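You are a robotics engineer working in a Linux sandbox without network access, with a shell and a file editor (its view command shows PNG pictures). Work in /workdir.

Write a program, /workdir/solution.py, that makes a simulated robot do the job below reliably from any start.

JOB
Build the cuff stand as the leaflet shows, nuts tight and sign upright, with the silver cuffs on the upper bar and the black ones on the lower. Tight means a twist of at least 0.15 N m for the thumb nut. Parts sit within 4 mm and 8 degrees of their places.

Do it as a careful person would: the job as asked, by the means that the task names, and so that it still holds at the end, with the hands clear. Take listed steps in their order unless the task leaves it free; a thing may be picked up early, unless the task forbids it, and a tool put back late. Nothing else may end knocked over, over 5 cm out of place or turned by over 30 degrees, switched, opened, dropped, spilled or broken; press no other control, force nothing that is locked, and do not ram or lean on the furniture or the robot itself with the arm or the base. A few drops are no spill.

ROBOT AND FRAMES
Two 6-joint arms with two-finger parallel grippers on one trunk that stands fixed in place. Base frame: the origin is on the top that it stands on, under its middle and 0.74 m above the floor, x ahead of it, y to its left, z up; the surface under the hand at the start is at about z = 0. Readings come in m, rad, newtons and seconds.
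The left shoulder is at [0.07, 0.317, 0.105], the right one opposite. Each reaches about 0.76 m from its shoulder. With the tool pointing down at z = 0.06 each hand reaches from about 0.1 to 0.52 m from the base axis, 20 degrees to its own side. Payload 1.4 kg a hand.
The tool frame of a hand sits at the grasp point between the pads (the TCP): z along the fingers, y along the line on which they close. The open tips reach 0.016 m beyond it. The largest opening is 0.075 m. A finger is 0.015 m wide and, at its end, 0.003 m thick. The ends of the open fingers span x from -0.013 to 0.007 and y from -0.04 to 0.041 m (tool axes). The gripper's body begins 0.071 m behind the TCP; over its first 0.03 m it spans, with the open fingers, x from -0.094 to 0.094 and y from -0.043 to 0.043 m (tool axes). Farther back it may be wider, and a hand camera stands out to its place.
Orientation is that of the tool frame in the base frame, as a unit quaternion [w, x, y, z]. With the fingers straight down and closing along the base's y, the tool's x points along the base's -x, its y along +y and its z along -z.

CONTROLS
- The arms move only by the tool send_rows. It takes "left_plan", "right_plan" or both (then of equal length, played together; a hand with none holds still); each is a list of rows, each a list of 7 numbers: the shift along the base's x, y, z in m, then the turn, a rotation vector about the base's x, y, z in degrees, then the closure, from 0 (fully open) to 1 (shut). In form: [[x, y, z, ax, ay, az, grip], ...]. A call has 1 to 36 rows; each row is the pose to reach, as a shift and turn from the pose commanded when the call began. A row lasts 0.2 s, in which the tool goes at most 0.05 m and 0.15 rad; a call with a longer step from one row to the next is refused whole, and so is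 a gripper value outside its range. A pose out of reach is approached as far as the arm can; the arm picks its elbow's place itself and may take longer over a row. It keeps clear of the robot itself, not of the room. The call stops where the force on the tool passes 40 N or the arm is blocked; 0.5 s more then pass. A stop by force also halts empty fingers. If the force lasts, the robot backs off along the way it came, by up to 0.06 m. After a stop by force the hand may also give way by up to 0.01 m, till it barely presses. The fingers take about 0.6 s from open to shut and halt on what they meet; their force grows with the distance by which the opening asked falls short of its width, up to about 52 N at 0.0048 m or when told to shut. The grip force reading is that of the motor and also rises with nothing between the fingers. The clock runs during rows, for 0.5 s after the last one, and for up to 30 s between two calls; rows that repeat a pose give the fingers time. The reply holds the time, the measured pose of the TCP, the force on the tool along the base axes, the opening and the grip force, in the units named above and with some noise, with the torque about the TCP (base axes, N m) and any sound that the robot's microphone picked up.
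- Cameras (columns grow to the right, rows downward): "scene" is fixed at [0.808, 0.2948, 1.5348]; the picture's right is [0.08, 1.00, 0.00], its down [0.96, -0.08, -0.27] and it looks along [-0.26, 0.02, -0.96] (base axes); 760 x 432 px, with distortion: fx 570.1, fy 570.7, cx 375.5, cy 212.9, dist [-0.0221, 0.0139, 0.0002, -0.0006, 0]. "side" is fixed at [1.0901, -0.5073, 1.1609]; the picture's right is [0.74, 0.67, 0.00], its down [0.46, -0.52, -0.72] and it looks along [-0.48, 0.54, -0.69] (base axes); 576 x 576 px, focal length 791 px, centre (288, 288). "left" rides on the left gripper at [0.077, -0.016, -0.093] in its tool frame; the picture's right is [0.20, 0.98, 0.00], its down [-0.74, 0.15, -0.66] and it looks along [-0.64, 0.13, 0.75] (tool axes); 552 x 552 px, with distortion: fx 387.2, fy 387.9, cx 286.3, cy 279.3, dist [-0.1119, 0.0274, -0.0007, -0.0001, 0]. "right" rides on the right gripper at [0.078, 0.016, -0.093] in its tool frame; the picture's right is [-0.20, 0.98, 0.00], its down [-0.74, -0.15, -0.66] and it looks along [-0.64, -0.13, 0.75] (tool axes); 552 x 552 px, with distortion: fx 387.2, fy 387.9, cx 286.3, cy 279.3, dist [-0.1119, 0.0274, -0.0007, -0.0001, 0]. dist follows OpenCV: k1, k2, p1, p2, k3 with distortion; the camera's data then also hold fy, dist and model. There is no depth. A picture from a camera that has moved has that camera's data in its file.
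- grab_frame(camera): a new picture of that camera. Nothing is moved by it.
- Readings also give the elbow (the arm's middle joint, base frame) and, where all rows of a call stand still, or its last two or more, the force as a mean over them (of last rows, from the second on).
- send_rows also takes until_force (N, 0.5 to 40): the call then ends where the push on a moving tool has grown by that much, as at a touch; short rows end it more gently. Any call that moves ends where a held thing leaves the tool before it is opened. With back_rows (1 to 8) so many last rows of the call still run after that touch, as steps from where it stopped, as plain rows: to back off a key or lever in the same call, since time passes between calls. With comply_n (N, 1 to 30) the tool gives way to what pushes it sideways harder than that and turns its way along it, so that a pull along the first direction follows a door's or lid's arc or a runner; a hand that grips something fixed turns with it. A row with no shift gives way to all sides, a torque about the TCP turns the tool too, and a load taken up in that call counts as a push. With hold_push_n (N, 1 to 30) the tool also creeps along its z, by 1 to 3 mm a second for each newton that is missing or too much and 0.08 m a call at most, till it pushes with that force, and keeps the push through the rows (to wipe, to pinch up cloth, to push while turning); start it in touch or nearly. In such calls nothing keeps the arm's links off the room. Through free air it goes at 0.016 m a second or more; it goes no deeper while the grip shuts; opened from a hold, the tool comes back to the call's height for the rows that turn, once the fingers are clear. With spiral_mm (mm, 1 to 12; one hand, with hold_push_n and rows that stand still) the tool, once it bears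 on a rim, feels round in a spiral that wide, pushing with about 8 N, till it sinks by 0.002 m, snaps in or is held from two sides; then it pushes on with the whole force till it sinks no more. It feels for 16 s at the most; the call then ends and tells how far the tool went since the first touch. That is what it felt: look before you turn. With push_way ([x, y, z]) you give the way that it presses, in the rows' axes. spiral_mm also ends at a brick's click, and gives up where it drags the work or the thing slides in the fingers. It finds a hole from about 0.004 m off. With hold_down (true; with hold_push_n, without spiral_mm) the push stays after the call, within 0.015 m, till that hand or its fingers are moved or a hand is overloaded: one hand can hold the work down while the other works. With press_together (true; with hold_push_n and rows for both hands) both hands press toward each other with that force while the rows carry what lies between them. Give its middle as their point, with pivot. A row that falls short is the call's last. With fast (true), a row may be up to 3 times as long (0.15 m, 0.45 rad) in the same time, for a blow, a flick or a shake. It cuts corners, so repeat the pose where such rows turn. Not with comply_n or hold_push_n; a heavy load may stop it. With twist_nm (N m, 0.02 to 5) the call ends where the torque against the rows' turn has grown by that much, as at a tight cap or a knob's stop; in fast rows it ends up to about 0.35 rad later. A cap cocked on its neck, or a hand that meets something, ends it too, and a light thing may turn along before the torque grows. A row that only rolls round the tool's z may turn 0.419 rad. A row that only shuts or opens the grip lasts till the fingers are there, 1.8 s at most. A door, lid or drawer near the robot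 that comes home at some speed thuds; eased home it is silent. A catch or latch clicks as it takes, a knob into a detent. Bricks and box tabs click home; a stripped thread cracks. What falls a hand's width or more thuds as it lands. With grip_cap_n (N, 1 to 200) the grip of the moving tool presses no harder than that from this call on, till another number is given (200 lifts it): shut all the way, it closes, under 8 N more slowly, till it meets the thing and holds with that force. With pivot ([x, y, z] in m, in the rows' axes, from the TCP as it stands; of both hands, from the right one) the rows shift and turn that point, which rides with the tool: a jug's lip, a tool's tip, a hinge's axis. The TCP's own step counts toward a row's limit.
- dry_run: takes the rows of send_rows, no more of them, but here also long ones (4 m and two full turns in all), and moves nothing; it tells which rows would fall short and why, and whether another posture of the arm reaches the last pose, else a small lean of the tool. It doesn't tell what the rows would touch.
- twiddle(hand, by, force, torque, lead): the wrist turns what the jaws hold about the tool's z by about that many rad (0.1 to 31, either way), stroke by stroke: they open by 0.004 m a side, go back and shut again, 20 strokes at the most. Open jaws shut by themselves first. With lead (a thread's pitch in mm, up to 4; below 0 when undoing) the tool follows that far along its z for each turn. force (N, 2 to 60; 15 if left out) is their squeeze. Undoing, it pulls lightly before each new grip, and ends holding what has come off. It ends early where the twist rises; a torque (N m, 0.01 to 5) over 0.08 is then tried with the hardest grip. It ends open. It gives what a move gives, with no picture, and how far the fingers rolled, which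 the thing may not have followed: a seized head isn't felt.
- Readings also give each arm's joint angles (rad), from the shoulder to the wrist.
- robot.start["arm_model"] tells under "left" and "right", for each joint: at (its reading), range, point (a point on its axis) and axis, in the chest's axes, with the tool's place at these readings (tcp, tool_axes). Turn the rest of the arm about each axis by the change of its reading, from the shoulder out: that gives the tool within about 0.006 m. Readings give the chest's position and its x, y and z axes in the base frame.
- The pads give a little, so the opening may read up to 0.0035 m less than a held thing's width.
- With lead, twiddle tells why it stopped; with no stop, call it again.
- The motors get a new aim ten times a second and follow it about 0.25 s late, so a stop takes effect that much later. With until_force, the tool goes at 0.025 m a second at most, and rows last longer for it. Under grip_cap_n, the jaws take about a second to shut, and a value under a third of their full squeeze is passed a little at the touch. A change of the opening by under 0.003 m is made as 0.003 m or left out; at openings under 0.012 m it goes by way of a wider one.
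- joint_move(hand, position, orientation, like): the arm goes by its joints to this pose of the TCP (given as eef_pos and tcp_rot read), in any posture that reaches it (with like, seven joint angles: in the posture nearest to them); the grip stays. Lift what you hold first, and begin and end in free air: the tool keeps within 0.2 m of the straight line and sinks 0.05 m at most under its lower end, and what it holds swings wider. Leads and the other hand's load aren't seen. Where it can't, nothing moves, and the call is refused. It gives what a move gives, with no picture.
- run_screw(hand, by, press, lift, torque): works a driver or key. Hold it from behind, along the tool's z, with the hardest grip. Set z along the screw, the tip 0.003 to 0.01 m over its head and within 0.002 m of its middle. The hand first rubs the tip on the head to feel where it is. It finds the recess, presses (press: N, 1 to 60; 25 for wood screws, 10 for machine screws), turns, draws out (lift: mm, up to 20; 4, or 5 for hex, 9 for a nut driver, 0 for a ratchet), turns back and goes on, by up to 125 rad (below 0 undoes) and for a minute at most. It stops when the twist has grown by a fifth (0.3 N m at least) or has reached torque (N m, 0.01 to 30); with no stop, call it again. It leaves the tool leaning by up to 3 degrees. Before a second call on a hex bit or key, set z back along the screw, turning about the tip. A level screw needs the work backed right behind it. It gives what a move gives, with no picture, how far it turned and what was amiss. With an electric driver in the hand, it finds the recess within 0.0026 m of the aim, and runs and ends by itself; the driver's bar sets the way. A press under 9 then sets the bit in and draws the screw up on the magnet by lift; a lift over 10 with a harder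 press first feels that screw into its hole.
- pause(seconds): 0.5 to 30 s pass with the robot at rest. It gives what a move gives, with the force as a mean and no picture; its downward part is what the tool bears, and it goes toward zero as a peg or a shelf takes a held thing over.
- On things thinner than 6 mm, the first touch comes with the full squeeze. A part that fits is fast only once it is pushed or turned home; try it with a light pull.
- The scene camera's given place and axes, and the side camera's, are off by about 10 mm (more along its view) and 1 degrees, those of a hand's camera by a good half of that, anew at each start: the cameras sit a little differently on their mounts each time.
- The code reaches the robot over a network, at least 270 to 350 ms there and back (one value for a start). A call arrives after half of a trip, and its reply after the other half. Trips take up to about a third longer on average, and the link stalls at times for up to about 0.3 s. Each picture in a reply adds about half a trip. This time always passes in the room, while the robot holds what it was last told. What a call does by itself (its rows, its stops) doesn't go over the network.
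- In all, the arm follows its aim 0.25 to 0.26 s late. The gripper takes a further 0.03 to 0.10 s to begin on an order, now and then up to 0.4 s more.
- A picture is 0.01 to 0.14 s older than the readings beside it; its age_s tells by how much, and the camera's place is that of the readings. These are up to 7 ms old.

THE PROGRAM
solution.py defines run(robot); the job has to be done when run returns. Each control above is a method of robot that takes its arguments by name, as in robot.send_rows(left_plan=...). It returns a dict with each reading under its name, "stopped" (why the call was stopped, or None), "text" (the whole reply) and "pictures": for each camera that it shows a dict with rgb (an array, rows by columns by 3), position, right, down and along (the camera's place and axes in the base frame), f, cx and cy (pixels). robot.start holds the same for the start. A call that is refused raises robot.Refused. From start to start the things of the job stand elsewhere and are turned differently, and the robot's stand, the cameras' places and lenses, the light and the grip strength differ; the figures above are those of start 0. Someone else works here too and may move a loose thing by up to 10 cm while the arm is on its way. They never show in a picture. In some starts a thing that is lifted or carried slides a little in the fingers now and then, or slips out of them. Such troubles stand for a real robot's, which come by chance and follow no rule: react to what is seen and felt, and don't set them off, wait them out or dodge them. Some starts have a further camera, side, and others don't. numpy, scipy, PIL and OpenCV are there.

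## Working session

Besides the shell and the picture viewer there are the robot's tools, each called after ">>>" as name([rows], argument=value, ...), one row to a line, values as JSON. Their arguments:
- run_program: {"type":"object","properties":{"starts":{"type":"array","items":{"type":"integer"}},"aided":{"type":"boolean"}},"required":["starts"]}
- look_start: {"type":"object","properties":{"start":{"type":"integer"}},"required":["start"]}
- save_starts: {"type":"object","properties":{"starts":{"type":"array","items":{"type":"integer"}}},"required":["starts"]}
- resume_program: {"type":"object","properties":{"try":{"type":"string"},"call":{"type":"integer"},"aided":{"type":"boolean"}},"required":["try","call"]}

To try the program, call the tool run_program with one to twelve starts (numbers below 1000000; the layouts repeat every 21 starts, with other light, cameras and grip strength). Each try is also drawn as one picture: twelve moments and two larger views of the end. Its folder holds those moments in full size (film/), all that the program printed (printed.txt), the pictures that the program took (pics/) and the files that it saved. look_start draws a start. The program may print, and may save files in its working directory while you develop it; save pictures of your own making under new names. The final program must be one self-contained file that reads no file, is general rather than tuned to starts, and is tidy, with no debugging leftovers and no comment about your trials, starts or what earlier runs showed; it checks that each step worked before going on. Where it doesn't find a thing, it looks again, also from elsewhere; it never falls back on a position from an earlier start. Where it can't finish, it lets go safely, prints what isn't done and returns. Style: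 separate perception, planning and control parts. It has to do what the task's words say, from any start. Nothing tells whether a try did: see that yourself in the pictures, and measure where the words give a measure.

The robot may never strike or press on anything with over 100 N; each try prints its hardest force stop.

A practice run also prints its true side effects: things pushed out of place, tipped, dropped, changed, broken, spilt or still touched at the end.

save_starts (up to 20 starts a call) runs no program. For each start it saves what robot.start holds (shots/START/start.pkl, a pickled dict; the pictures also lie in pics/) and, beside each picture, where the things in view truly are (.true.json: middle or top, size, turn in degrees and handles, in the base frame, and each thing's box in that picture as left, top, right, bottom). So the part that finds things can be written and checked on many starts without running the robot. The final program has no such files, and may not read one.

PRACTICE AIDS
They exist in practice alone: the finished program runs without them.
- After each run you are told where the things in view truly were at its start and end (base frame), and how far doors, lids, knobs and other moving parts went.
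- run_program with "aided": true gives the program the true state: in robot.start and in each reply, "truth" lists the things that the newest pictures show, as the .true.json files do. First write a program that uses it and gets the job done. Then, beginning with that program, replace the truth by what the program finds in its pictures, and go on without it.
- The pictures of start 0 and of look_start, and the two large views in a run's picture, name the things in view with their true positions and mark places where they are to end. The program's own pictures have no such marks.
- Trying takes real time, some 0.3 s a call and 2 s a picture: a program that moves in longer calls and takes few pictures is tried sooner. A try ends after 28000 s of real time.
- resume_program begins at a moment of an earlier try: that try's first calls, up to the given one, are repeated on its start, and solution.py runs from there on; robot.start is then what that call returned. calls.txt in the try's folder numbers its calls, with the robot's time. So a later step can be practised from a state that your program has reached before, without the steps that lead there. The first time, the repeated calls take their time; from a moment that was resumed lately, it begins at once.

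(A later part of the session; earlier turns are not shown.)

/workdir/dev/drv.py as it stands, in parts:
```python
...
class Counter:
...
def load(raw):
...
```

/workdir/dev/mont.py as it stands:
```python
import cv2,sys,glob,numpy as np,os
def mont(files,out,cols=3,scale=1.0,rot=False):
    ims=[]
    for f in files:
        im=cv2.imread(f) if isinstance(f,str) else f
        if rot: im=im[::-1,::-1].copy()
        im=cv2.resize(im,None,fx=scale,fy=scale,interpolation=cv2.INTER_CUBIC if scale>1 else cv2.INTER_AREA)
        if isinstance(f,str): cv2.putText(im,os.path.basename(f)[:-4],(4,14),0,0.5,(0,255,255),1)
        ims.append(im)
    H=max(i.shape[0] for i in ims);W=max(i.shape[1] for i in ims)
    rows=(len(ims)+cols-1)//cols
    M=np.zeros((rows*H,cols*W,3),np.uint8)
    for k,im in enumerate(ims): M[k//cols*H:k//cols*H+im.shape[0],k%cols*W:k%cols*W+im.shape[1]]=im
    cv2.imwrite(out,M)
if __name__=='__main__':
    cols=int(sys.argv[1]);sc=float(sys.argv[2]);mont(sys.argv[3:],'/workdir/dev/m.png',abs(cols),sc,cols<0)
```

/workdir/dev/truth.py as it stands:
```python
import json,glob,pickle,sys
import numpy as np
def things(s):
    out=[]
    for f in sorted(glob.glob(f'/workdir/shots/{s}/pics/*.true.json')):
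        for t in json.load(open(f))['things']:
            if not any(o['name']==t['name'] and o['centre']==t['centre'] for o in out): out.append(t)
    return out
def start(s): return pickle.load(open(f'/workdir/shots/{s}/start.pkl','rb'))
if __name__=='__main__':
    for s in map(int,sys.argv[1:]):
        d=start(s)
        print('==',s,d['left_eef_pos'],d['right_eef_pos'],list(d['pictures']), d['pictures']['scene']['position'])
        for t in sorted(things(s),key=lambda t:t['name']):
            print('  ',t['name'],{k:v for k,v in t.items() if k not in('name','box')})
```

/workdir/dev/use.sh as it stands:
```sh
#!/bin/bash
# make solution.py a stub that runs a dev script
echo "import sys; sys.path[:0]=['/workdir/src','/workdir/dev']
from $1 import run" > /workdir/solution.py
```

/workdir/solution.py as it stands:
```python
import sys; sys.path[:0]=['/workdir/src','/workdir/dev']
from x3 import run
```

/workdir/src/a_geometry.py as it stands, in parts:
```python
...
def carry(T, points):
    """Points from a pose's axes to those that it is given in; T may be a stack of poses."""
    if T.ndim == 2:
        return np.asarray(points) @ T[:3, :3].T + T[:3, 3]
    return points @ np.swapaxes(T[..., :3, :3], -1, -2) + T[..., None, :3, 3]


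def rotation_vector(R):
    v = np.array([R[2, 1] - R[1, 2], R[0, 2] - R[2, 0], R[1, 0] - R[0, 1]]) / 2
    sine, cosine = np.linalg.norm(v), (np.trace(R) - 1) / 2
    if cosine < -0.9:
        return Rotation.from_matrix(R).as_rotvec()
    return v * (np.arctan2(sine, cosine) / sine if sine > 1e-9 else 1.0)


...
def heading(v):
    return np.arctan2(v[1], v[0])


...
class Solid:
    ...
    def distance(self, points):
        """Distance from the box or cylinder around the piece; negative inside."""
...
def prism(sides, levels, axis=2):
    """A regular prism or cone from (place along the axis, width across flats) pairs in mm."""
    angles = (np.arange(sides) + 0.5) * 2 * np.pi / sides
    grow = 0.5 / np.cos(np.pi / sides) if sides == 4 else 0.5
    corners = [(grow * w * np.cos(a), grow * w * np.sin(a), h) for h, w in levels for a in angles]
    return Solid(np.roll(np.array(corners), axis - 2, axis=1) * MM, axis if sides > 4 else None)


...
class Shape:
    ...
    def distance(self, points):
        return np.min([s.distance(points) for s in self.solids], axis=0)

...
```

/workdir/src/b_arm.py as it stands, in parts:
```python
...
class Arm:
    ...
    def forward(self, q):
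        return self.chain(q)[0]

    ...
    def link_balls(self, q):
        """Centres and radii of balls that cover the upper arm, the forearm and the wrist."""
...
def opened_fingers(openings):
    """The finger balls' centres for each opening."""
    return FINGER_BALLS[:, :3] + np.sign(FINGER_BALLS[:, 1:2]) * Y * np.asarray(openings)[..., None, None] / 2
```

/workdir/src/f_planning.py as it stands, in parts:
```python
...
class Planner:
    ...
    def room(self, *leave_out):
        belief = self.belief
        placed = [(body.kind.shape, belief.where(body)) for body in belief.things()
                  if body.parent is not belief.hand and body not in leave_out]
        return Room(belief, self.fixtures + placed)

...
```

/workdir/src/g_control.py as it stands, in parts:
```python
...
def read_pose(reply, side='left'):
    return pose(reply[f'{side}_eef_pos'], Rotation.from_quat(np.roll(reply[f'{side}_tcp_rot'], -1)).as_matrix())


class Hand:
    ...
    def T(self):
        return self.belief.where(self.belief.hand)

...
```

```bash
cd /workdir && sed -n 186,256p runs/032_start8/printed.txt | cut -c1-170 | sed -e 's/      see/ see/' | grep -v "see fingers" | head -70
```

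```text
==== STEP tall post
direct inf
detour 3.249055843542712
     > 36 rows t 194.9 trail [2.1 2.4 1.2] [ 0.3  0.4 -0.8  0.1  0.5 -0.2] F [0.4, -0.6, 1.5] T [0.05, 0.0, -0.01] w 0.0343 0.1
     > 1 rows t 195.9 trail [0.1 1.8 0.7] [-0.  -0.1 -0.1 -0.3  0.2 -0.4] F [0.2, -0.5, 1.8] T [-0.01, 0.04, -0.03] w 0.0343 0.1
    PIC 100
 see tall True share 0.85 n 505 off [ 0.3 -0.2 -0.8  0.1  0.1  0.1] sd [1.1 0.6 1.7 0.3 0.3 0.3]
     > 4 rows t 198.5 trail [0.  1.  0.8] [ 0.   0.  -0.2  0.   0.2 -0.2] F [0.4, -0.1, 1.9] T [-0.02, 0.08, 0.0] w 0.0343 0.0
     > 4 rows t 200.2 trail [0.  1.  1.1] [ 0.  -0.1 -0.2  0.1  0.2 -0. ] F [1.0, 0.8, 2.7] T [-0.04, 0.02, 0.05] w 0.0343 0.0
     > 2 rows t 201.6 trail [-0.2  0.7  0.9] [ 0.  -0.1 -0.1  0.   0.2 -0. ] F [1.1, 0.9, 2.9] T [-0.13, 0.05, 0.0] w 0.0191 58.9
     > 5 rows t 203.4 trail [-0.5 -0.5 -2.1] [ 0.1  0.1  0.4 -0.3  0.3  0.2] F [-0.7, -0.8, -2.8] T [0.0, 0.03, 0.03] w 0.0191 59.2
    PIC 105
 see tall True share 0.92 n 304 off [-0.2 -0.5  0.1  0.1  0.1 -0. ] sd [0.9 0.9 1.  0.6 1.  1. ]
     > 21 rows t 209.9 trail [-0.4  1.3  3.2] [-0.3 -0.7  0.2 -0.1 -0.4 -0.6] F [0.4, 0.9, 0.9] T [-0.03, 0.07, -0.05] w 0.0191 58.8
    PIC 107
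 see base True share 0.90 n 96 off [ 0.1 -0.  -0.3  0.   0.1  0. ] sd [0.7 0.8 0.6 0.2 0.1 0.2]
 see tall True share 0.92 n 304 off [ 0.  -0.2 -0.   0.  -0.  -0.1] sd [0.2 0.6 0.3 0.2 0.2 0.5]
     > 4 rows t 213.1 trail [-0.2  0.9  2.5] [-0.3 -0.5  0.1  0.  -0.4 -0.5] F [-0.3, -0.2, 1.8] T [-0.06, 0.11, -0.01] w 0.0191 59.4
     > 2 rows t 214.3 trail [-0.2 -0.8 -1.1] [ 0.1  0.3 -0.1  0.  -0.1  0. ] F [-6.5, 3.5, -1.8] T [-0.08, -0.01, -0.02] w 0.0191 59.8
     > 3 rows t 215.8 trail [-0.4 -0.3  0.4] [ 0.1  0.1 -0.3  0.4  0.1  0.1] F [-4.9, 1.7, 3.2] T [0.18, 0.0, 0.0] w 0.0191 59.5
     > 2 rows t 217.0 trail [-0.5  0.2 -0.2] [-0.   0.2 -0.2  0.3 -0.  -0. ] F [-0.7, -0.7, 2.4] T [0.01, 0.02, 0.01] w 0.0304 0.0
     > 5 rows t 218.8 trail [-0.   0.3 -3.2] [-0.1  0.6 -0.  -0.1 -0.1 -0.3] F [0.4, 0.3, -1.9] T [0.0, 0.0, -0.07] w 0.0304 0.1
    PIC 113
 see base True share 0.92 n 96 off [ 0.3 -0.1 -0.   0.   0.  -0.1] sd [0.6 0.8 0.6 0.2 0.1 0.2]
 see tall True share 0.84 n 513 off [ 1.9 -0.3 -0.8  0.5  0.  -0.3] sd [1.3 1.2 1.2 2.  2.  2. ]
direct 1.6985053486936204
     > 23 rows t 225.6 trail [0.6 0.6 1.4] [ 0.  -0.5  0.2 -0.4  0.3 -0.1] F [-1.0, -0.6, 2.5] T [0.02, -0.06, -0.04] w 0.0403 0.1
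    PIC 115
 see tall True share 0.76 n 415 off [-0.5  0.6  0.3  0.  -0.2  1. ] sd [0.8 1.2 0.9 0.4 0.2 0.8]
     > 4 rows t 228.2 trail [-0.1  1.4  1.7] [-0.1 -0.1 -0.4  0.5  0.3 -0.4] F [-0.2, 0.1, 1.8] T [0.01, 0.02, -0.02] w 0.0403 0.1
     > 2 rows t 229.4 trail [-1.   0.5 -1.2] [ 0.  -0.2  0.5 -0.3  0.2  0.1] F [2.9, 0.6, 0.8] T [0.05, -0.01, -0.06] w 0.0403 0.1
     > 4 rows t 231.1 trail [-0.   0.8  0. ] [-0.  -0.1 -0.   0.1  0.2 -0.1] F [-1.6, 0.6, 2.3] T [0.08, 0.02, -0.05] w 0.0403 0.0
     > 2 rows t 232.5 trail [-0.   0.1  0. ] [ 0.  -0.1  0.1 -0.2  0.1 -0.2] F [0.6, 0.1, 2.2] T [0.14, -0.01, 0.0] w 0.0191 58.7
     > 5 rows t 234.3 trail [ 0.7 -0.5 -2.8] [ 0.1  0.5 -0.1 -0.2 -0.   0.1] F [-1.1, -0.9, -3.6] T [-0.02, -0.05, 0.01] w 0.0191 59.1
    PIC 121
 see tall True share 0.88 n 170 off [-0.9  0.4 -1.4  0.1  0.1  2.3] sd [1.2 1.2 0.9 0.6 1.  1. ]
     > 24 rows t 241.5 trail [ 0.7 -0.1 -0.8] [-0.2  0.1 -0.2 -0.3 -0.5 -0.6] F [2.9, -1.9, 0.8] T [-0.12, 0.12, -0.02] w 0.0191 58.4
    PIC 123
 see base True share 0.99 n 49 off [ 0.6  0.5 -0.5 -0.  -0.1 -0.1] sd [0.6 0.8 0.5 0.2 0.2 0.1]
 see tall True share 0.90 n 170 off [-0.3  0.5 -0.1  0.1  0.1  0.7] sd [0.2 1.  0.3 0.6 0.2 0.7]
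     > 3 rows t 244.4 trail [0.6 0.3 0.2] [-0.2  0.4 -0.6  0.5 -0.3  0.2] F [-1.2, 0.2, 1.5] T [0.0, 0.03, -0.01] w 0.0191 59.3
    PIC 125
 see base True share 0.99 n 57 off [ 0.1 -0.4 -0.2 -0.  -0.   0. ] sd [0.4 0.7 0.3 0.2 0.1 0.1]
 see tall True share 0.90 n 172 off [-0.1  0.3 -0.   0.   0.   0.5] sd [0.2 0.9 0.3 0.5 0.2 0.6]
near 0 0 [0.29 1.01 0.62]
     > 4 rows t 247.6 trail [2.2 2.4 4.1] [-0.3  0.1 -0.6  0.   0.9 -0.3] F [0.8, -2.8, 6.0] T [-0.27, 0.15, 0.0] w 0.0191 59.0
entered [-4.05  1.27  3.99]
     > 3 rows t 249.0 trail [1.2 2.1 0.6] [-0.3  0.2 -0.1 -0.4  0.4 -0.4] F [0.0, -1.1, -4.3] T [0.06, -0.1, 0.02] w 0.0191 59.2
     > 2 rows t 250.3 trail [0.8 1.4 1.2] [-0.1  0.3 -0.3  0.3  0.5  0.3] F [-0.3, -1.5, -0.3] T [0.1, 0.04, 0.04] w 0.0191 59.1
     > 2 rows t 251.5 trail [-0.5  0.4 -0.2] [-0.1 -0.3  0.3 -0.4 -0.1 -0.4] F [1.9, -2.3, 0.4] T [0.06, -0.01, 0.01] w 0.0191 59.1
    PIC 130
 see base True share 0.99 n 58 off [ 0.1 -0.3 -0.2  0.  -0.1  0. ] sd [0.5 0.8 0.4 0.2 0.1 0.1]
 see tall True share 0.90 n 170 off [-0.1  0.3  0.   0.   0.   0.4] sd [0.2 0.9 0.3 0.5 0.2 0.5]
near -1 0 [0.1  0.22 0.32]
     > 4 rows t 254.6 trail [-0.9  0.5  2.2] [-0.  -0.6  0.1  0.1  0.1 -0.5] F [-0.4, 0.7, 1.6] T [0.02, 0.07, -0.01] w 0.0191 58.9
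entered [-2.26 -1.07  2.19]
     > 4 rows t 256.2 trail [-0.7  1.3  5.5] [ 0.2 -0.4 -0.3  0.8  1.1 -0.3] F [-2.9, -4.3, 8.1] T [-0.19, 0.11, 0.21] w 0.0191 59.5
home [-4.3  -1.58  2.48]
    PIC 133
 see base True share 0.93 n 81 off [ 0.4 -0.8 -0.9 -0.2 -0.1  0.1] sd [0.5 0.7 0.4 0.2 0.1 0.1]
 see tall True share 0.93 n 142 off [-0.4 -0.   0.1 -0.2  0.3  0.2] sd [0.2 0.8 0.3 0.5 0.2 0.5]
home [-4.63 -0.61  3.52]
     > 4 rows t 259.2 trail [-0.6  0.4 -0.9] [ 0.1  0.   0.3 -0.2  0.3 -0.1] F [0.2, 0.8, -3.4] T [0.1, -0.08, 0.03] w 0.0191 59.1
     > 2 rows t 260.4 trail [-1.1  0.5  0.2] [ 0.  -0.1  0.   0.4  0.1  0.1] F [-2.0, 4.1, -1.8] T [0.1, -0.01, -0.01] w 0.0191 59.2
     > 2 rows t 261.6 trail [0.1 0.2 0.3] [-0.   0.  -0.1 -0.   0.  -0.3] F [-3.1, 3.5, -2.3] T [0.08, -0.02, 0.01] w 0.0191 59.1
    PIC 137
 see base True share 0.97 n 56 off [ 0.4  0.4 -0.4  0.  -0.1 -0.1] sd [0.5 0.8 0.4 0.2 0.1 0.1]
 see tall True share 0.90 n 173 off [-0.1  0.  -0.2 -0.1  0.1  0.2] sd [0.2 0.8 0.3 0.5 0.2 0.5]
```

```bash
cd /workdir && python3 dev/ov.py 32_8 2 1.4 125 133 && echo ok
```

```text
ok
```

View /workdir/dev/m.png

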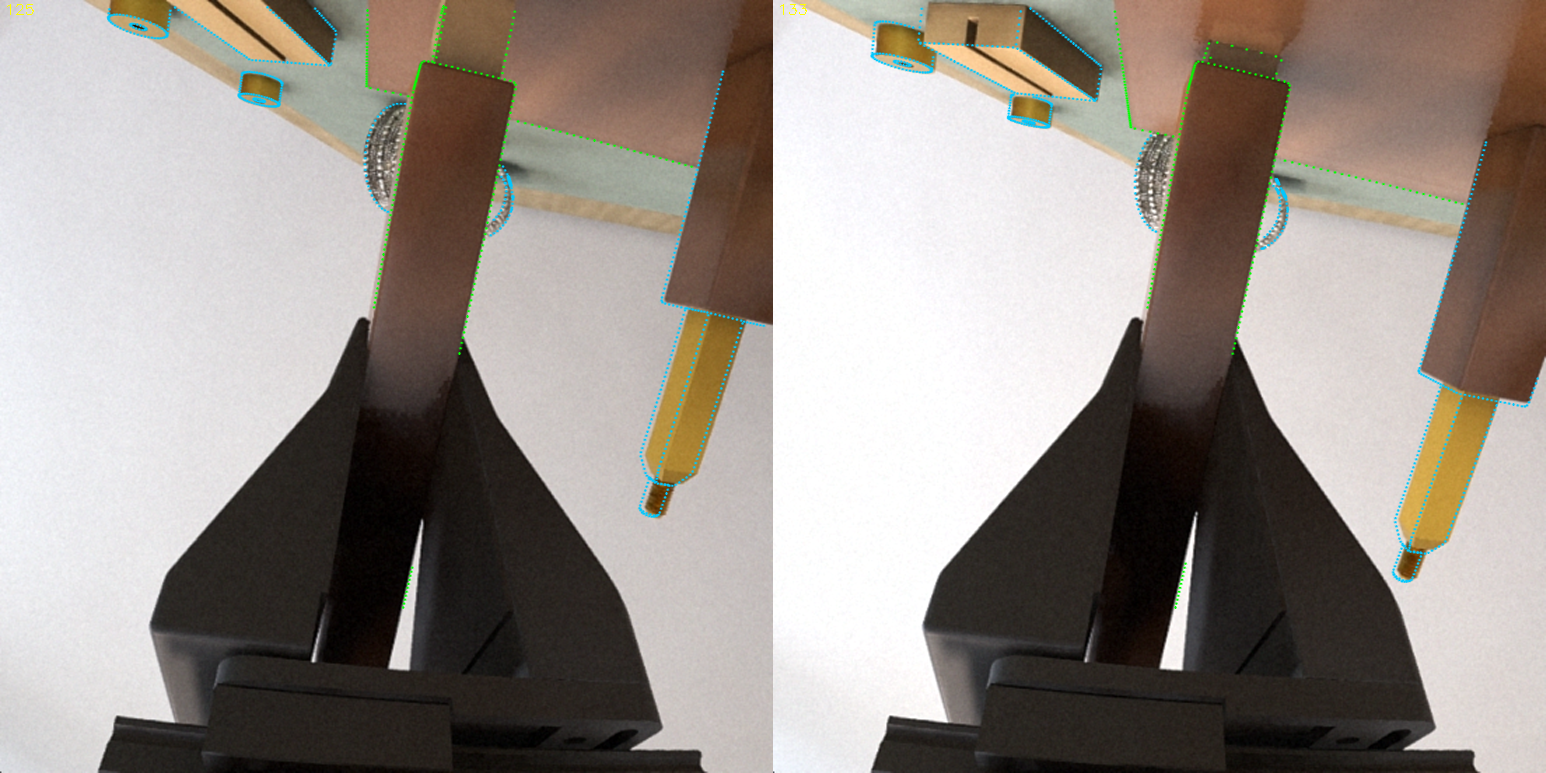

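```bash
cd /workdir && python3 dev/ov.py 32_11 3 1 190 193 196 && cp dev/m.png dev/m1.png; grep -n "STEP\|fitted\|^near\|^entered\|^home\|sunk\|aside" runs/032_start11/printed.txt | cut -c1-100 | tr '\n' ';' | sed 's/  */ /g'; echo; for s in 2 3; do echo; echo S$s; grep "STEP\|fitted\|^near\|^entered\|^home\|sunk\|aside\|STROKE" runs/032_start$s/printed.txt | grep -v print | sed -n '/tall post/,$p' | cut -c1-100 | tr '\n' ';' | sed 's/  */ /g'; done
```

```text
1:==== STEP survey;56:==== STEP base;69:sunk 0.006669660383580196;81:==== STEP room;84:==== STEP sign;105:near 0 0 [0.86 1.39 0.23];107:entered [-0.61 0.43 4.82];116:near -1 0 [ 0.88 1.23 -0.52];118:entered [4. 1.31 5.06];127:near 1 0 [ 1.01 0.75 -0.55];129:entered [-1.58 -0.23 4.01];137:near 0 0.8 [0.37 0.14 1.16];139:entered [3.05 1.9 4.89];146:near 0 -0.8 [ 0.66 0.97 -0.59];148:entered [-1.1 -1.19 0.56];150:home [ 0.05 -0.98 -0.11];154:home [ 1.14 -0.04 0.2 ];161:fitted [ 0.01 -0.79 -0.2 2.37 0.42 0.16];164:==== STEP short post;211:near 0 0 [-0.45 0.64 0.4 ];213:entered [ 0.44 -0.4 1.34];215:home [-0.21 0.06 -0.42];219:home [0.26 1.34 0.07];227:fitted [ 0.25 0.02 0.08 -0.06 0.14 0. ];230:==== STEP tall post;281:near 0 0 [ 0.82 1.11 -0.02];283:entered [-0.75 0.12 -0.11];285:home [-0.53 0.26 -0.55];289:home [-0.3 0.97 -0.63];296:fitted [ 0.35 0.06 -0.17 -0.18 0.16 -0.33];299:==== STEP lower bar;321:near 0 0 [-0.17 0.47 -0.17];323:entered [ 0.14 0.47 -0.05];325:home [ 0.04 0.24 -0.33];330:home [ 0.57 0.78 -0.28];338:fitted [-0.4 0.95 0.21 -0.15 -0.21 0.08];341:==== STEP upper bar;362:near 0 0 [ 0.99 0.38 -0.79];364:entered [ 0.15 -0.4 -0.21];366:home [21.81 6.35 21.93];375: print('==== STEP',name,flush=True); f(); job.done.append(name); save(job,robot,name);

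S2
==== STEP tall post;near 0 0 [ 0.15 0.23 -0.32];entered [1.33 0.2 1.09];home [ 1.07 0.19 -1.06];home [ 0.95 0.48 -0.42];fitted [ 0.05 0.32 1.03 -0.2 0.62 0.05];==== STEP lower bar;near 0 0 [0.21 0.95 0.02];entered [-0.18 -0.33 -0.08];home [-0.33 -0.77 0.12];home [-0.4 -0.58 -0.02];fitted [-0.2 0.48 0.51 -0.46 -0.12 -0.08];==== STEP upper bar;near 0 0 [-0.09 0.19 0.33];entered [ 0.54 -0.25 1.23];home [ 0.23 -0.52 -0.41];home [ 0.29 0.37 -0.1 ];fitted [-0.93 0.34 -0.14 0.37 -0.2 -0.12];==== STEP lower nut;near 0 0 [-0.75 0.05 0.19];entered [-0.08 0.25 0.59];home [-0.01 1.25 -0.7 ];home [-0.23 1.81 -0.61];fitted [-0.92 -0.15 -0.3 0.4 -0.7 -0. ];==== STEP lower nut tight;STROKE 0 [ 0.2 0.9 117.83] 0.11209999999999999;STROKE 4 [ 0.32 0.79 116.33] 0.11209999999999999;STROKE 8 [ 0.39 0.71 114.95] 0.11209999999999999;STROKE 12 [ 0.42 0.66 113.57] 0.11209999999999999;STROKE 16 [ 0.5 0.65 112.48] 0.11209999999999999;STROKE 17 [ 0.34 0.25 112.33] 0.11209999999999999;==== STEP upper nut;near 0 0 [-0.5 -0.01 0.41];entered [3.21 3.87 4.4 ];near -1 0 [1.26 1.8 1.32];entered [2.88 5.89 4.34];near 1 0 [-0.68 0.91 -0.75];entered [3.34 1.14 3.76];near 0 0.8 [0.61 0.23 0.91];entered [2.15 3.71 4.12];near 0 -0.8 [-0.41 1.27 0.46];entered [3.29 4.92 4.13];near -2 0 [ 0.1 0.64 -0. ];entered [4.5 8.24 3.92];near 2 0 [ 0.17 0.37 -0.59];entered [-0.19 -0.89 3.51];near -3 0 [-0.28 1.31 0.69];entered [ 5.29 10.63 4.07];near 3 0 [-0.67 0.37 -0.76];entered [ 1.87 -1.58 3.85];
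S3
==== STEP tall post;near 0 0 [ 0.8 1.99 -1.38];entered [-0.28 -0.65 1.61];home [-2.31 -0.91 0.66];home [-1.61 0.28 0.31];fitted [-0.13 -0.09 0.48 -0.19 -0.15 -0.31];==== STEP lower bar;near 0 0 [ 0.88 1.45 -0.41];entered [0.2 1. 0.73];home [ 1.24 0.73 -0.16];home [ 1.39 0.19 -0.11];fitted [ 0.21 -0.25 -0.07 0.37 0.26 0.06];==== STEP upper bar;near 0 0 [ 0.78 0.5 -0.49];entered [ 0.32 0.39 -0.73];home [-1.4 0.41 -0.72];home [ 0.01 -0.03 0.13];fitted [ 1.11 -0.06 -0.06 0.47 0.37 -0.07];==== STEP lower nut;near 0 0 [0.13 0.65 0.8 ];entered [ 0.13 -0.78 0.91];home [-1.66 0.9 -0.56];home [-1.55 1.37 -0.49];fitted [ 0.74 -0.5 -0.7 0.06 1.07 -0.02];==== STEP lower nut tight;STROKE 0 [ 0.38 -0.46 117.4 ] 0.11209999999999999;STROKE 4 [ 0.45 -0.44 116.17] 0.11209999999999999;STROKE 8 [ 0.48 -0.25 114.9 ] 0.11209999999999999;STROKE 12 [ 0.52 -0.25 113.74] 0.11209999999999999;STROKE 16 [ 0.67 -0.25 112.46] 0.11209999999999999;STROKE 20 [ 0.8 -0.34 111.59] 0.11209999999999999;==== STEP upper nut;near 0 0 [ 0.97 -0.29 0.03];entered [-0. -0.48 0.09];home [-0.89 -0.08 -1.15];home [-0.83 0.32 -1.4 ];fitted [ 0.49 -0. -0.89 0.03 0.9 -0.01];==== STEP upper nut tight;STROKE 0 [ 0.59 -0.03 202.29] 0.1971;STROKE 4 [ 0.7 -0.21 201.14] 0.1971;STROKE 8 [ 0.76 -0.32 199.88] 0.1971;STROKE 12 [ 0.78 -0.37 198.59] 0.1971;STROKE 16 [ 0.88 -0.23 197.17] 0.1971;STROKE 20 [ 0.88 -0.23 196.22] 0.1971;STROKE 24 [ 0.88 -0.23 194.95] 0.1971;STROKE 28 [ 0.88 -0.23 193.68] 0.1971;
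```

View /workdir/dev/m1.png

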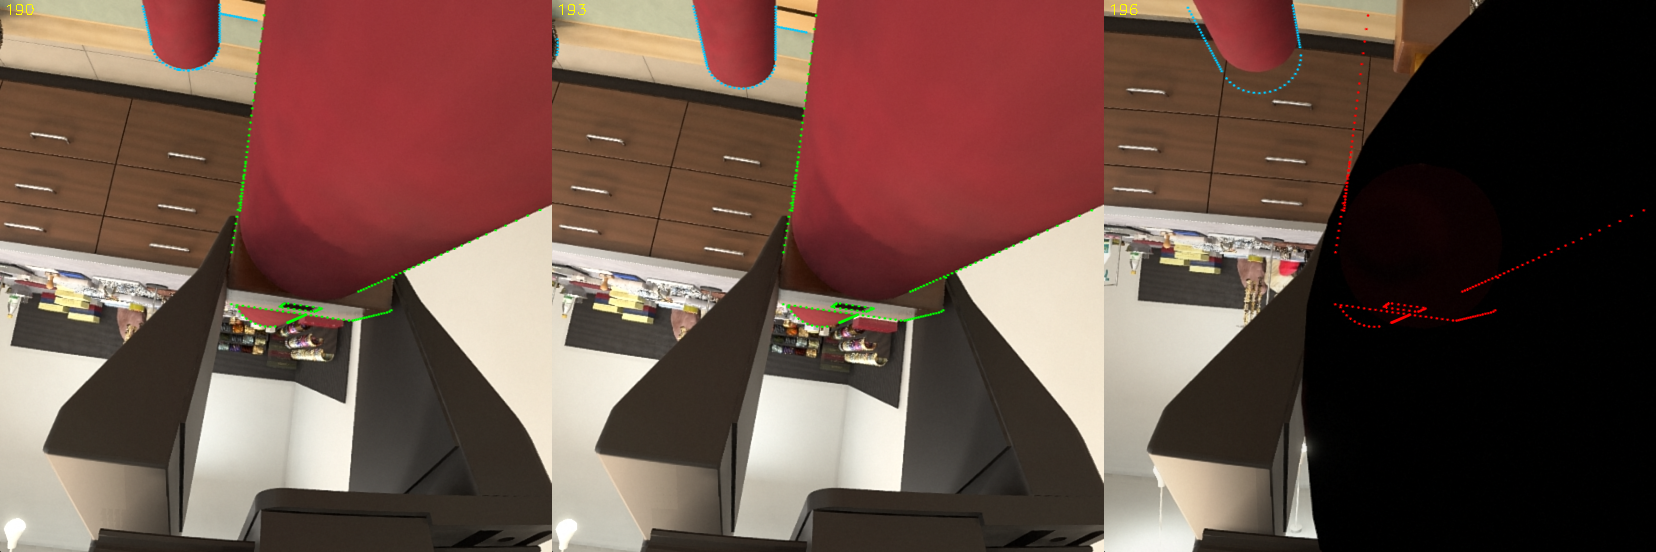

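```bash
cd /workdir && sed -n '/STEP upper nut/,$p' runs/032_start2/printed.txt | grep "PIC\|see tall\|^near" | head -14 | cut -c1-130; sed -n '/STEP upper nut tight/,$p' runs/032_start3/printed.txt | grep "PIC\|see upper\| 18 rows.*w 0.0[02]" | cut -c1-150 | sed 's/  */ /g' | head -34
```

```text
    PIC 278
    PIC 284
    PIC 286
      see tall post True share 0.64 n 51 off [-0.3 -0.8 -0.7  0.  -0.2  0. ] sd [1.6 1.1 0.6 0.2 0.5 0.6]
    PIC 291
      see tall post True share 0.94 n 42 off [-0.7  0.2 -0.1 -0.   0.5  0. ] sd [1.1 1.  0.5 0.2 0.2 0.5]
near 0 0 [-0.5  -0.01  0.41]
    PIC 298
      see tall post True share 0.72 n 50 off [-1.3  0.1 -0.3 -0.   0.3  0. ] sd [1.2 1.  0.6 0.2 0.2 0.5]
near -1 0 [1.26 1.8  1.32]
    PIC 302
      see tall post True share 0.95 n 43 off [ 0.5  0.2  0.   0.   0.1 -0.1] sd [1.1 1.  0.5 0.2 0.2 0.5]
near 1 0 [-0.68  0.91 -0.75]
    PIC 309
 PIC 333
 see upper nut True share 0.93 n 104 off [-0.5 0.9 -0.2 -0.2 -0. 0.1] sd [1.3 0.9 0.9 0.7 0.6 2.1]
 PIC 336
 see upper nut True share 0.90 n 102 off [ 0.7 0.6 -0.3 -0.1 -0.4 0.4] sd [1.3 1. 0.9 0.6 0.5 2.3]
 > 18 rows t 770.3 trail [-0.2 2. -1.1] [-0.2 -0.4 0.7 -0.7 0.3 0.3] F [-3.4, -2.3, 0.7] T [0.07, -0.07, 0.04] w 0.0224 29.3
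 > 18 rows t 779.3 trail [-0.8 0.9 -1. ] [ 0.1 -0.7 0.9 -0.9 0.7 0.8] F [-4.1, -2.3, -0.2] T [0.04, 0.02, 0.07] w 0.0229 26.7
 > 18 rows t 788.3 trail [-0.7 1.8 -0.6] [ 0. -0.3 0.3 -0.3 0.8 0.4] F [-0.5, -1.7, 0.5] T [-0.05, -0.08, 0.05] w 0.0231 29.6
 > 18 rows t 797.4 trail [-0.6 1.8 -0.7] [-0. -0.5 0.5 -0.6 0.8 0.8] F [-3.3, -2.3, 0.0] T [0.0, -0.01, 0.08] w 0.0229 26.8
 PIC 346
 see upper nut True share 0.90 n 102 off [ 0.5 0.2 0.2 0. -0.3 0.5] sd [1. 1.1 0.8 0.5 0.5 2.5]
 > 18 rows t 808.7 trail [-0.9 1.9 -0.9] [-0.2 -0.4 0.6 -0.5 0.4 0.3] F [-3.4, -2.8, 1.6] T [0.04, 0.01, 0.09] w 0.0227 28.8
 > 18 rows t 817.6 trail [-0.3 0.4 -0.3] [ 0. -0.3 0.3 -0.4 0.3 0.7] F [2.3, 1.0, 3.1] T [-0.05, -0.01, 0.03] w 0.0222 26.2
 > 18 rows t 826.9 trail [-0.4 2. -0.7] [-0.1 -0.3 0.3 -0.3 0.6 0.2] F [-3.9, -1.9, 0.2] T [0.0, -0.07, 0.09] w 0.022 28.4
 > 18 rows t 836.2 trail [ 0. 0.9 -0.3] [ 0.1 -0.4 0.4 -0.6 0.6 0.8] F [-3.4, -2.8, -0.3] T [0.09, 0.0, 0.08] w 0.0222 28.8
 PIC 356
 see upper nut True share 0.94 n 102 off [ 0.3 0.1 0. -0. -0.2 0.6] sd [1. 1.2 0.8 0.5 0.5 2.6]
 > 18 rows t 847.5 trail [-0.9 1.2 -0.7] [-0. -0.6 0.7 -0.6 0.5 0.6] F [-1.5, -1.3, 2.4] T [0.05, 0.0, 0.09] w 0.0224 28.8
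 > 18 rows t 856.5 trail [-0.5 1.1 -1. ] [ 0.1 -0.6 0.8 -0.9 0.7 0.9] F [-3.0, -2.5, -0.2] T [0.06, 0.06, 0.09] w 0.0227 29.0
 > 18 rows t 865.4 trail [-0.6 0.5 -0.1] [ 0.1 -0.7 0.7 -0.8 0.6 0.8] F [-3.5, -2.8, -0.6] T [0.0, -0.01, 0.12] w 0.0229 26.9
 > 18 rows t 874.4 trail [-0.4 1.5 -0.5] [-0. -0.2 0.1 -0.2 0.6 0.5] F [-3.2, -2.4, 0.1] T [-0.02, -0.03, 0.04] w 0.0231 26.9
 PIC 366
 see upper nut True share 0.91 n 102 off [ 0.1 -0. -0.1 -0. -0.1 0.5] sd [1. 1.2 0.8 0.5 0.5 2.7]
 > 18 rows t 885.6 trail [-0. 0.6 -0.2] [ 0.2 -0.5 0.5 -0.9 0.7 1.3] F [-2.6, -2.1, -0.4] T [-0.03, -0.03, 0.07] w 0.0229 26.6
 > 18 rows t 894.5 trail [-1. 1.8 -0.5] [-0.2 -0.4 0.5 -0.4 0.4 0.5] F [-3.6, -2.1, -0.4] T [0.06, 0.09, 0.13] w 0.0224 25.5
 > 18 rows t 903.5 trail [-0.5 2.1 -1. ] [ 0.1 0.1 -0.1 0.1 1. 0.4] F [-3.7, -2.4, -0.1] T [0.0, -0.01, 0.1] w 0.0224 27.8
 > 18 rows t 912.6 trail [-0.3 1.6 -0.9] [ 0. -0.4 0.5 -0.6 0.7 0.7] F [0.6, -1.2, -0.3] T [0.0, -0.04, 0.12] w 0.022 29.4
 PIC 376
 see upper nut True share 0.88 n 80 off [-0.1 0.7 -0.2 -0.1 -0.2 0.2] sd [1. 1.2 0.8 0.5 0.5 2.9]
 > 18 rows t 923.6 trail [-0. 1.6 -0.5] [ 0. -0.2 0.2 -0.3 0.6 0.3] F [-2.1, -2.3, 0.2] T [0.08, -0.04, 0.08] w 0.0222 29.0
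 > 18 rows t 932.5 trail [-0.9 2. -0.4] [-0.2 -0.3 0.2 -0.2 0.5 0.3] F [-2.7, -2.9, -0.6] T [0.1, 0.01, 0.1] w 0.0222 29.2
 > 18 rows t 941.7 trail [-1.3 1.4 -0.1] [ 0. -0.5 0.4 -0.5 0.8 1.4] F [-3.7, -1.9, 0.5] T [0.05, 0.07, 0.21] w 0.022 26.6
 > 18 rows t 951.2 trail [-0.3 1.1 0.1] [-0. -0.2 0.1 -0.4 0.6 1.7] F [-2.4, -1.8, -0.4] T [-0.04, -0.08, 0.38] w 0.0222 29.6
 PIC 386
 see upper nut False share 0.44 n 66 off [-5.2 1.1 0.7 -0. 0.3 0.4] sd [1. 1.2 0.8 0.5 0.5 3. ]
```

```bash
cd /workdir && python3 dev/ov.py 32_2 2 1.3 291 302 && cp dev/m.png dev/m1.png && python3 dev/ov.py 32_3 2 1.3 376 386 && python3 -c "
import cv2,numpy as np
a=cv2.imread('dev/m1.png');b=cv2.imread('dev/m.png');cv2.imwrite('dev/m.png',np.vstack([a[:500],b[:500]]))"
```

```text
(no output)
```

View /workdir/dev/m.png

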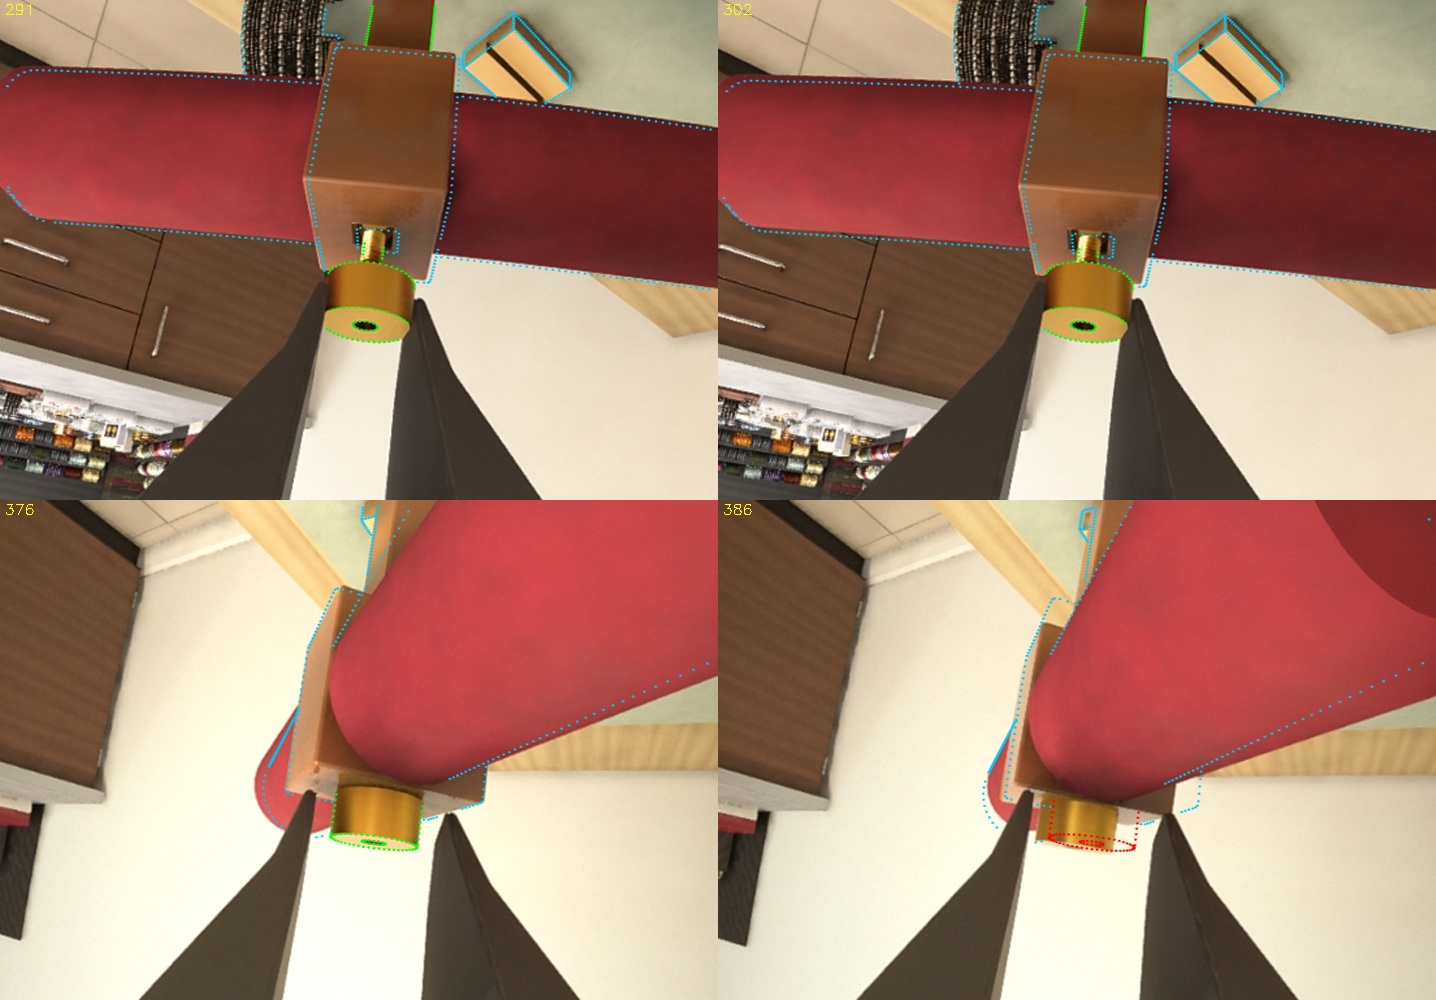

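```bash
cd /workdir && cat > dev/x4.py <<'E'
from aid import *
def run(robot):
    arm=Arm(robot.start['arm_model']['left'],np.array(robot.start['chest position'])); rnd=np.random.default_rng(0)
    A=read_pose(robot.start); out=[]
    while len(out)<700:
        q=rnd.uniform([-1.0,-.85,.42,-1.5,.25,-3],[1.2,1.5,2.75,1.75,2.89,3]); T=arm.forward(q)
        if arm.room(q)<.02 or not .02<T[2,3]<.3 or T[2,2]>.2: continue
        c=carry(T,PALM_BALLS[:,:3]); f=carry(T,opened_fingers(.07)); P=np.vstack([c,f]); r=np.r_[PALM_BALLS[:,3],FINGER_BALLS[:,3]]
        if (P[:,2]-r).min()<.012: continue
        L,t=arm.link_balls(q); g=min((np.linalg.norm(P[:,None]-L[None,:7],axis=2)-r[:,None]-t[:7]).min(),(np.linalg.norm(P[:,:2]-arm.foot[:2],axis=1)-r-.05+np.maximum(P[:,2]-.1,0)).min())
        if not -.01<g<.07 and rnd.random()>.02: continue
        row=[*(T[:3,3]-A[:3,3]),*rotation_vector(T[:3,:3]@A[:3,:3].T)/DEG,.07]
        try: txt=robot.dry_run(left_plan=[row])['text']
        except robot.Refused as e: txt='REFUSED %s'%e
        out.append((q,g,txt))
    pickle.dump(out,open('dry.pkl','wb'))
E
dev/use.sh x4
```

```text
(no output)
```

>>> run_program(starts=[1])

```text
start 1: the program ran to its end; ended at 250 s after 700 calls; force stops 0; side effects: none; picture: runs/033_start1/film.png
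truly, at the start (base frame, m): stand base middle [0.345, 0.4, 0.022], turned 90.0 degrees; short post middle [0.36, 0.629, 0.019], turned -72.0 degrees; velvet bar middle [0.211, 0.303, 0.027], turned -89.0 degrees; black polish cuff middle [0.525, 0.229, 0.04], turned 14.0 degrees; black polish cuff middle [0.279, 0.044, 0.04], turned 94.0 degrees; tall post middle [0.29, 0.671, 0.019], turned -19.0 degrees; velvet bar middle [0.39, 0.13, 0.032], turned 90.0 degrees; silver cuff middle [0.428, 0.781, 0.04], turned -44.0 degrees; silver cuff middle [0.526, 0.774, 0.04], turned -141.0 degrees; cream sign middle [0.5, 0.47, 0.037], turned 90.0 degrees; thumb nut middle [0.464, 0.307, 0.015], turned -63.0 degrees; thumb nut middle [0.557, 0.135, 0.015], turned -125.0 degrees; boxed cuff middle [0.285, -0.295, 0.034], turned 180.0 degrees; green work board middle [0.405, 0.4, 0.005], turned 90.0 degrees; boxed cuff middle [0.285, -0.39, 0.034], turned 180.0 degrees; sign holder middle [0.5, 0.47, 0.016], turned 90.0 degrees
truly, at the end (base frame, m): stand base middle [0.345, 0.4, 0.022], turned 90.0 degrees; short post middle [0.36, 0.629, 0.019], turned -72.0 degrees; velvet bar middle [0.211, 0.303, 0.027], turned -89.0 degrees; black polish cuff middle [0.525, 0.229, 0.04], turned 14.0 degrees; black polish cuff middle [0.279, 0.044, 0.04], turned 94.0 degrees; tall post middle [0.29, 0.671, 0.019], turned -19.0 degrees; velvet bar middle [0.39, 0.13, 0.032], turned 90.0 degrees; silver cuff middle [0.428, 0.781, 0.04], turned -44.0 degrees; silver cuff middle [0.526, 0.774, 0.04], turned -141.0 degrees; cream sign middle [0.5, 0.47, 0.037], turned 90.0 degrees; thumb nut middle [0.464, 0.307, 0.015], turned -63.0 degrees; thumb nut middle [0.557, 0.135, 0.015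], turned -125.0 degrees; boxed cuff middle [0.285, -0.295, 0.034], turned 180.0 degrees; green work board middle [0.405, 0.4, 0.005], turned 90.0 degrees; boxed cuff middle [0.285, -0.39, 0.034], turned 180.0 degrees; sign holder middle [0.5, 0.47, 0.016], turned 90.0 degrees
```

```bash
cd /workdir && cat > dev/t12.py <<'E'
from aid import *
from truth import start
import re,collections
D=pickle.load(open('runs/033_start1/dry.pkl','rb')); d=start(1); arm=Arm(d['arm_model']['left'],np.array(d['chest position']))
print(collections.Counter(re.sub(r'[-\d.]+','#',t)[:260] for _,_,t in D).most_common(8))
q=np.array([x[0] for x in D]); g=np.array([x[1] for x in D]); bad=np.array(["robot's body" in x[2] for x in D])
for lo in range(-10,70,8):
    m=(g>=lo*MM)&(g<(lo+8)*MM); print(lo,m.sum(),bad[m].sum())
print((g>.07).sum(),bad[g>.07].sum())
E
python3 dev/t12.py
```

```text
[('every row is in reach', 523), ('left hand would fall short: row # (row #: joint # at its end (# is at the shoulder); short by # m and # rad; another posture of the arm reaches the last pose)', 77), ("left hand would fall short: row # (row #: the arm would meet the robot's body; short by # m and # rad; no clear posture reaches the last pose from here; it does with the tool turned by [#, #, #] rad about the base axes)", 74), ('left hand would fall short: row # (row #: joint # at its end (# is at the shoulder); short by # m and # rad; no clear posture reaches the last pose from here; it does with the tool turned by [#, #, #] rad about the base axes)', 11), ("left hand would fall short: row # (row #: the arm would meet the robot's body; short by # m and # rad; another posture of the arm reaches the last pose)", 6), ("left hand would fall short: row # (row #: the arm would meet the robot's body; short by #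 m and # rad; no clear posture reaches the last pose from here)", 4), ('left hand would fall short: row # (row #: joint # at its end (# is at the shoulder); short by # m and # rad; no clear posture reaches the last pose from here)', 4), ('left hand would fall short: row # (row #: the arm would meet the other arm; short by # m and # rad; no clear posture reaches the last pose from here)', 1)]
-10 34 24
-2 43 33
6 42 17
14 41 2
22 62 2
30 63 0
38 47 2
46 64 0
54 77 0
62 87 0
136 0
```

```bash
cd /workdir && cat >> dev/t12.py <<'E'
T=arm.forward(q); names=['body']*25+['wrist']*5+['motor']+['stalk']*7+['cam']+['finger']*len(FINGER_BALLS)
P=np.concatenate([carry(T,PALM_BALLS[:,:3]),carry(T,opened_fingers(.07))],1); r=np.r_[PALM_BALLS[:,3],FINGER_BALLS[:,3]]
L,t=arm.link_balls(q); up=(np.linalg.norm(P[:,:,None]-L[:,None,:7],axis=3)-r[:,None]-t[:7]).min(2); ft=np.linalg.norm(P[:,:,:2]-arm.foot[:2],axis=2)-r-.05+np.maximum(P[:,:,2]-.1,0)
known=np.array(['every' in x[2] for x in D])|bad
rows=[]
for i in np.flatnonzero(known):
    k=np.minimum(up[i],ft[i]).argmin()
    if (bad[i] and g[i]>.006) or (not bad[i] and g[i]<.008):
        rows.append((names[k],'up' if up[i,k]<ft[i,k] else 'ft',round(g[i]*1000),'BAD' if bad[i] else 'ok','z%.0f'%(P[i,k,2]*1000),'az%.0f'%(heading(P[i,k]-arm.foot)/DEG),'P' if 'another' in D[i][2] else '',re.findall(r'short by ([\d.]+)',D[i][2])))
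for x in sorted(rows): print(*x)
print(arm.shoulder,arm.foot)
E
python3 dev/t12.py | tail -n +13
```

```text
body up 8 BAD z113 az29  ['0.011']
body up 9 BAD z134 az-82  ['0.128']
body up 11 BAD z107 az46  ['0.006']
body up 11 BAD z115 az-58  ['0.04']
body up 13 BAD z139 az-52  ['0.011']
body up 14 BAD z105 az64  ['0.034']
body up 21 BAD z133 az62  ['0.006']
body up 23 BAD z108 az83  ['0.053']
cam up -10 ok z194 az96  []
cam up -8 ok z200 az-9  []
cam up -6 ok z197 az25  []
cam up -3 ok z196 az-34  []
cam up -2 ok z218 az-15  []
cam up -1 ok z213 az-107  []
cam up 0 ok z207 az104  []
cam up 1 ok z204 az40  []
cam up 5 ok z175 az66  []
cam up 5 ok z79 az2  []
cam up 5 ok z95 az-37  []
cam up 6 ok z151 az36  []
cam up 6 ok z161 az23  []
cam up 6 ok z187 az43  []
cam up 7 BAD z122 az-94  ['0.093']
cam up 7 BAD z144 az-67 P ['0.026']
cam up 7 ok z162 az6  []
cam up 7 ok z202 az14  []
cam up 7 ok z237 az-4  []
cam up 9 BAD z104 az65 P ['0.079']
cam up 9 BAD z177 az124  ['0.119']
cam up 10 BAD z123 az31  ['0.012']
cam up 19 BAD z84 az-54 P ['0.076']
finger ft 7 BAD z70 az2  ['0.009']
finger up 7 BAD z121 az-60  ['0.015']
finger up 8 BAD z88 az28  ['0.011']
finger up 9 BAD z112 az-24  ['0.003']
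finger up 12 BAD z90 az-8  ['0.004']
finger up 13 BAD z83 az-44  ['0.007']
finger up 23 BAD z97 az-85  ['0.066']
finger up 39 BAD z112 az-73 P ['0.03']
finger up 45 BAD z95 az64  ['0.055']
[0.02 0.1 ] [0.06 0.3  0.  ]
```

```bash
cd /workdir && cat >> dev/t12.py <<'E'
print('XX'); sure=bad&np.array(['another' not in x[2] for x in D]); ok=known&~bad
for R,H in ((60,140),(64,140),(64,150),(68,150),(72,150),(68,130),(76,140)):
    S=prism(12,[(0,2*R),(H,2*R)]); gg=np.minimum((S.distance(P-arm.foot)-r).min(1),up[:,-1-len(FINGER_BALLS):].min(1)+.01); gg=np.minimum(gg,up[:,:31].min(1))
    print(R,H,'missed',np.round(np.sort(gg[sure&(gg>0)])*1000),'over-cautious',(ok&(gg<.004)).sum())
E
python3 dev/t12.py | sed -n '/XX/,$p'
```

```text
XX
60 140 missed [ 0.  0.  1.  2.  3.  4.  4.  4.  4.  4.  5.  5.  5.  5.  6.  6.  7.  7.  7.  8.  8.  8. 10. 11. 11. 12. 16. 17. 17. 44.] over-cautious 10
64 140 missed [ 0.  1.  1.  1.  1.  2.  2.  2.  3.  3.  3.  4.  4.  4.  4.  4.  6.  7.  8.  8. 10. 11. 12. 13. 13. 40.] over-cautious 18
64 150 missed [ 0.  1.  1.  1.  1.  2.  2.  2.  3.  3.  3.  4.  4.  4.  4.  4.  5.  5.  7.  8. 11. 12. 13. 13. 40.] over-cautious 21
68 150 missed [ 0.  0.  1.  2.  3.  4.  4.  4.  4.  4.  5.  8.  9.  9. 11. 36.] over-cautious 32
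72 150 missed [ 0.  1.  2.  4.  4.  4.  4.  4.  5.  5.  5. 11. 32.] over-cautious 44
68 130 missed [ 0.  0.  1.  1.  2.  3.  4.  4.  4.  4.  4.  8.  8.  8.  9.  9. 10. 10. 11. 36.] over-cautious 16
76 140 missed [ 0.  1.  1.  2.  2.  4.  4.  4.  6.  8. 10. 11. 28.] over-cautious 47
```

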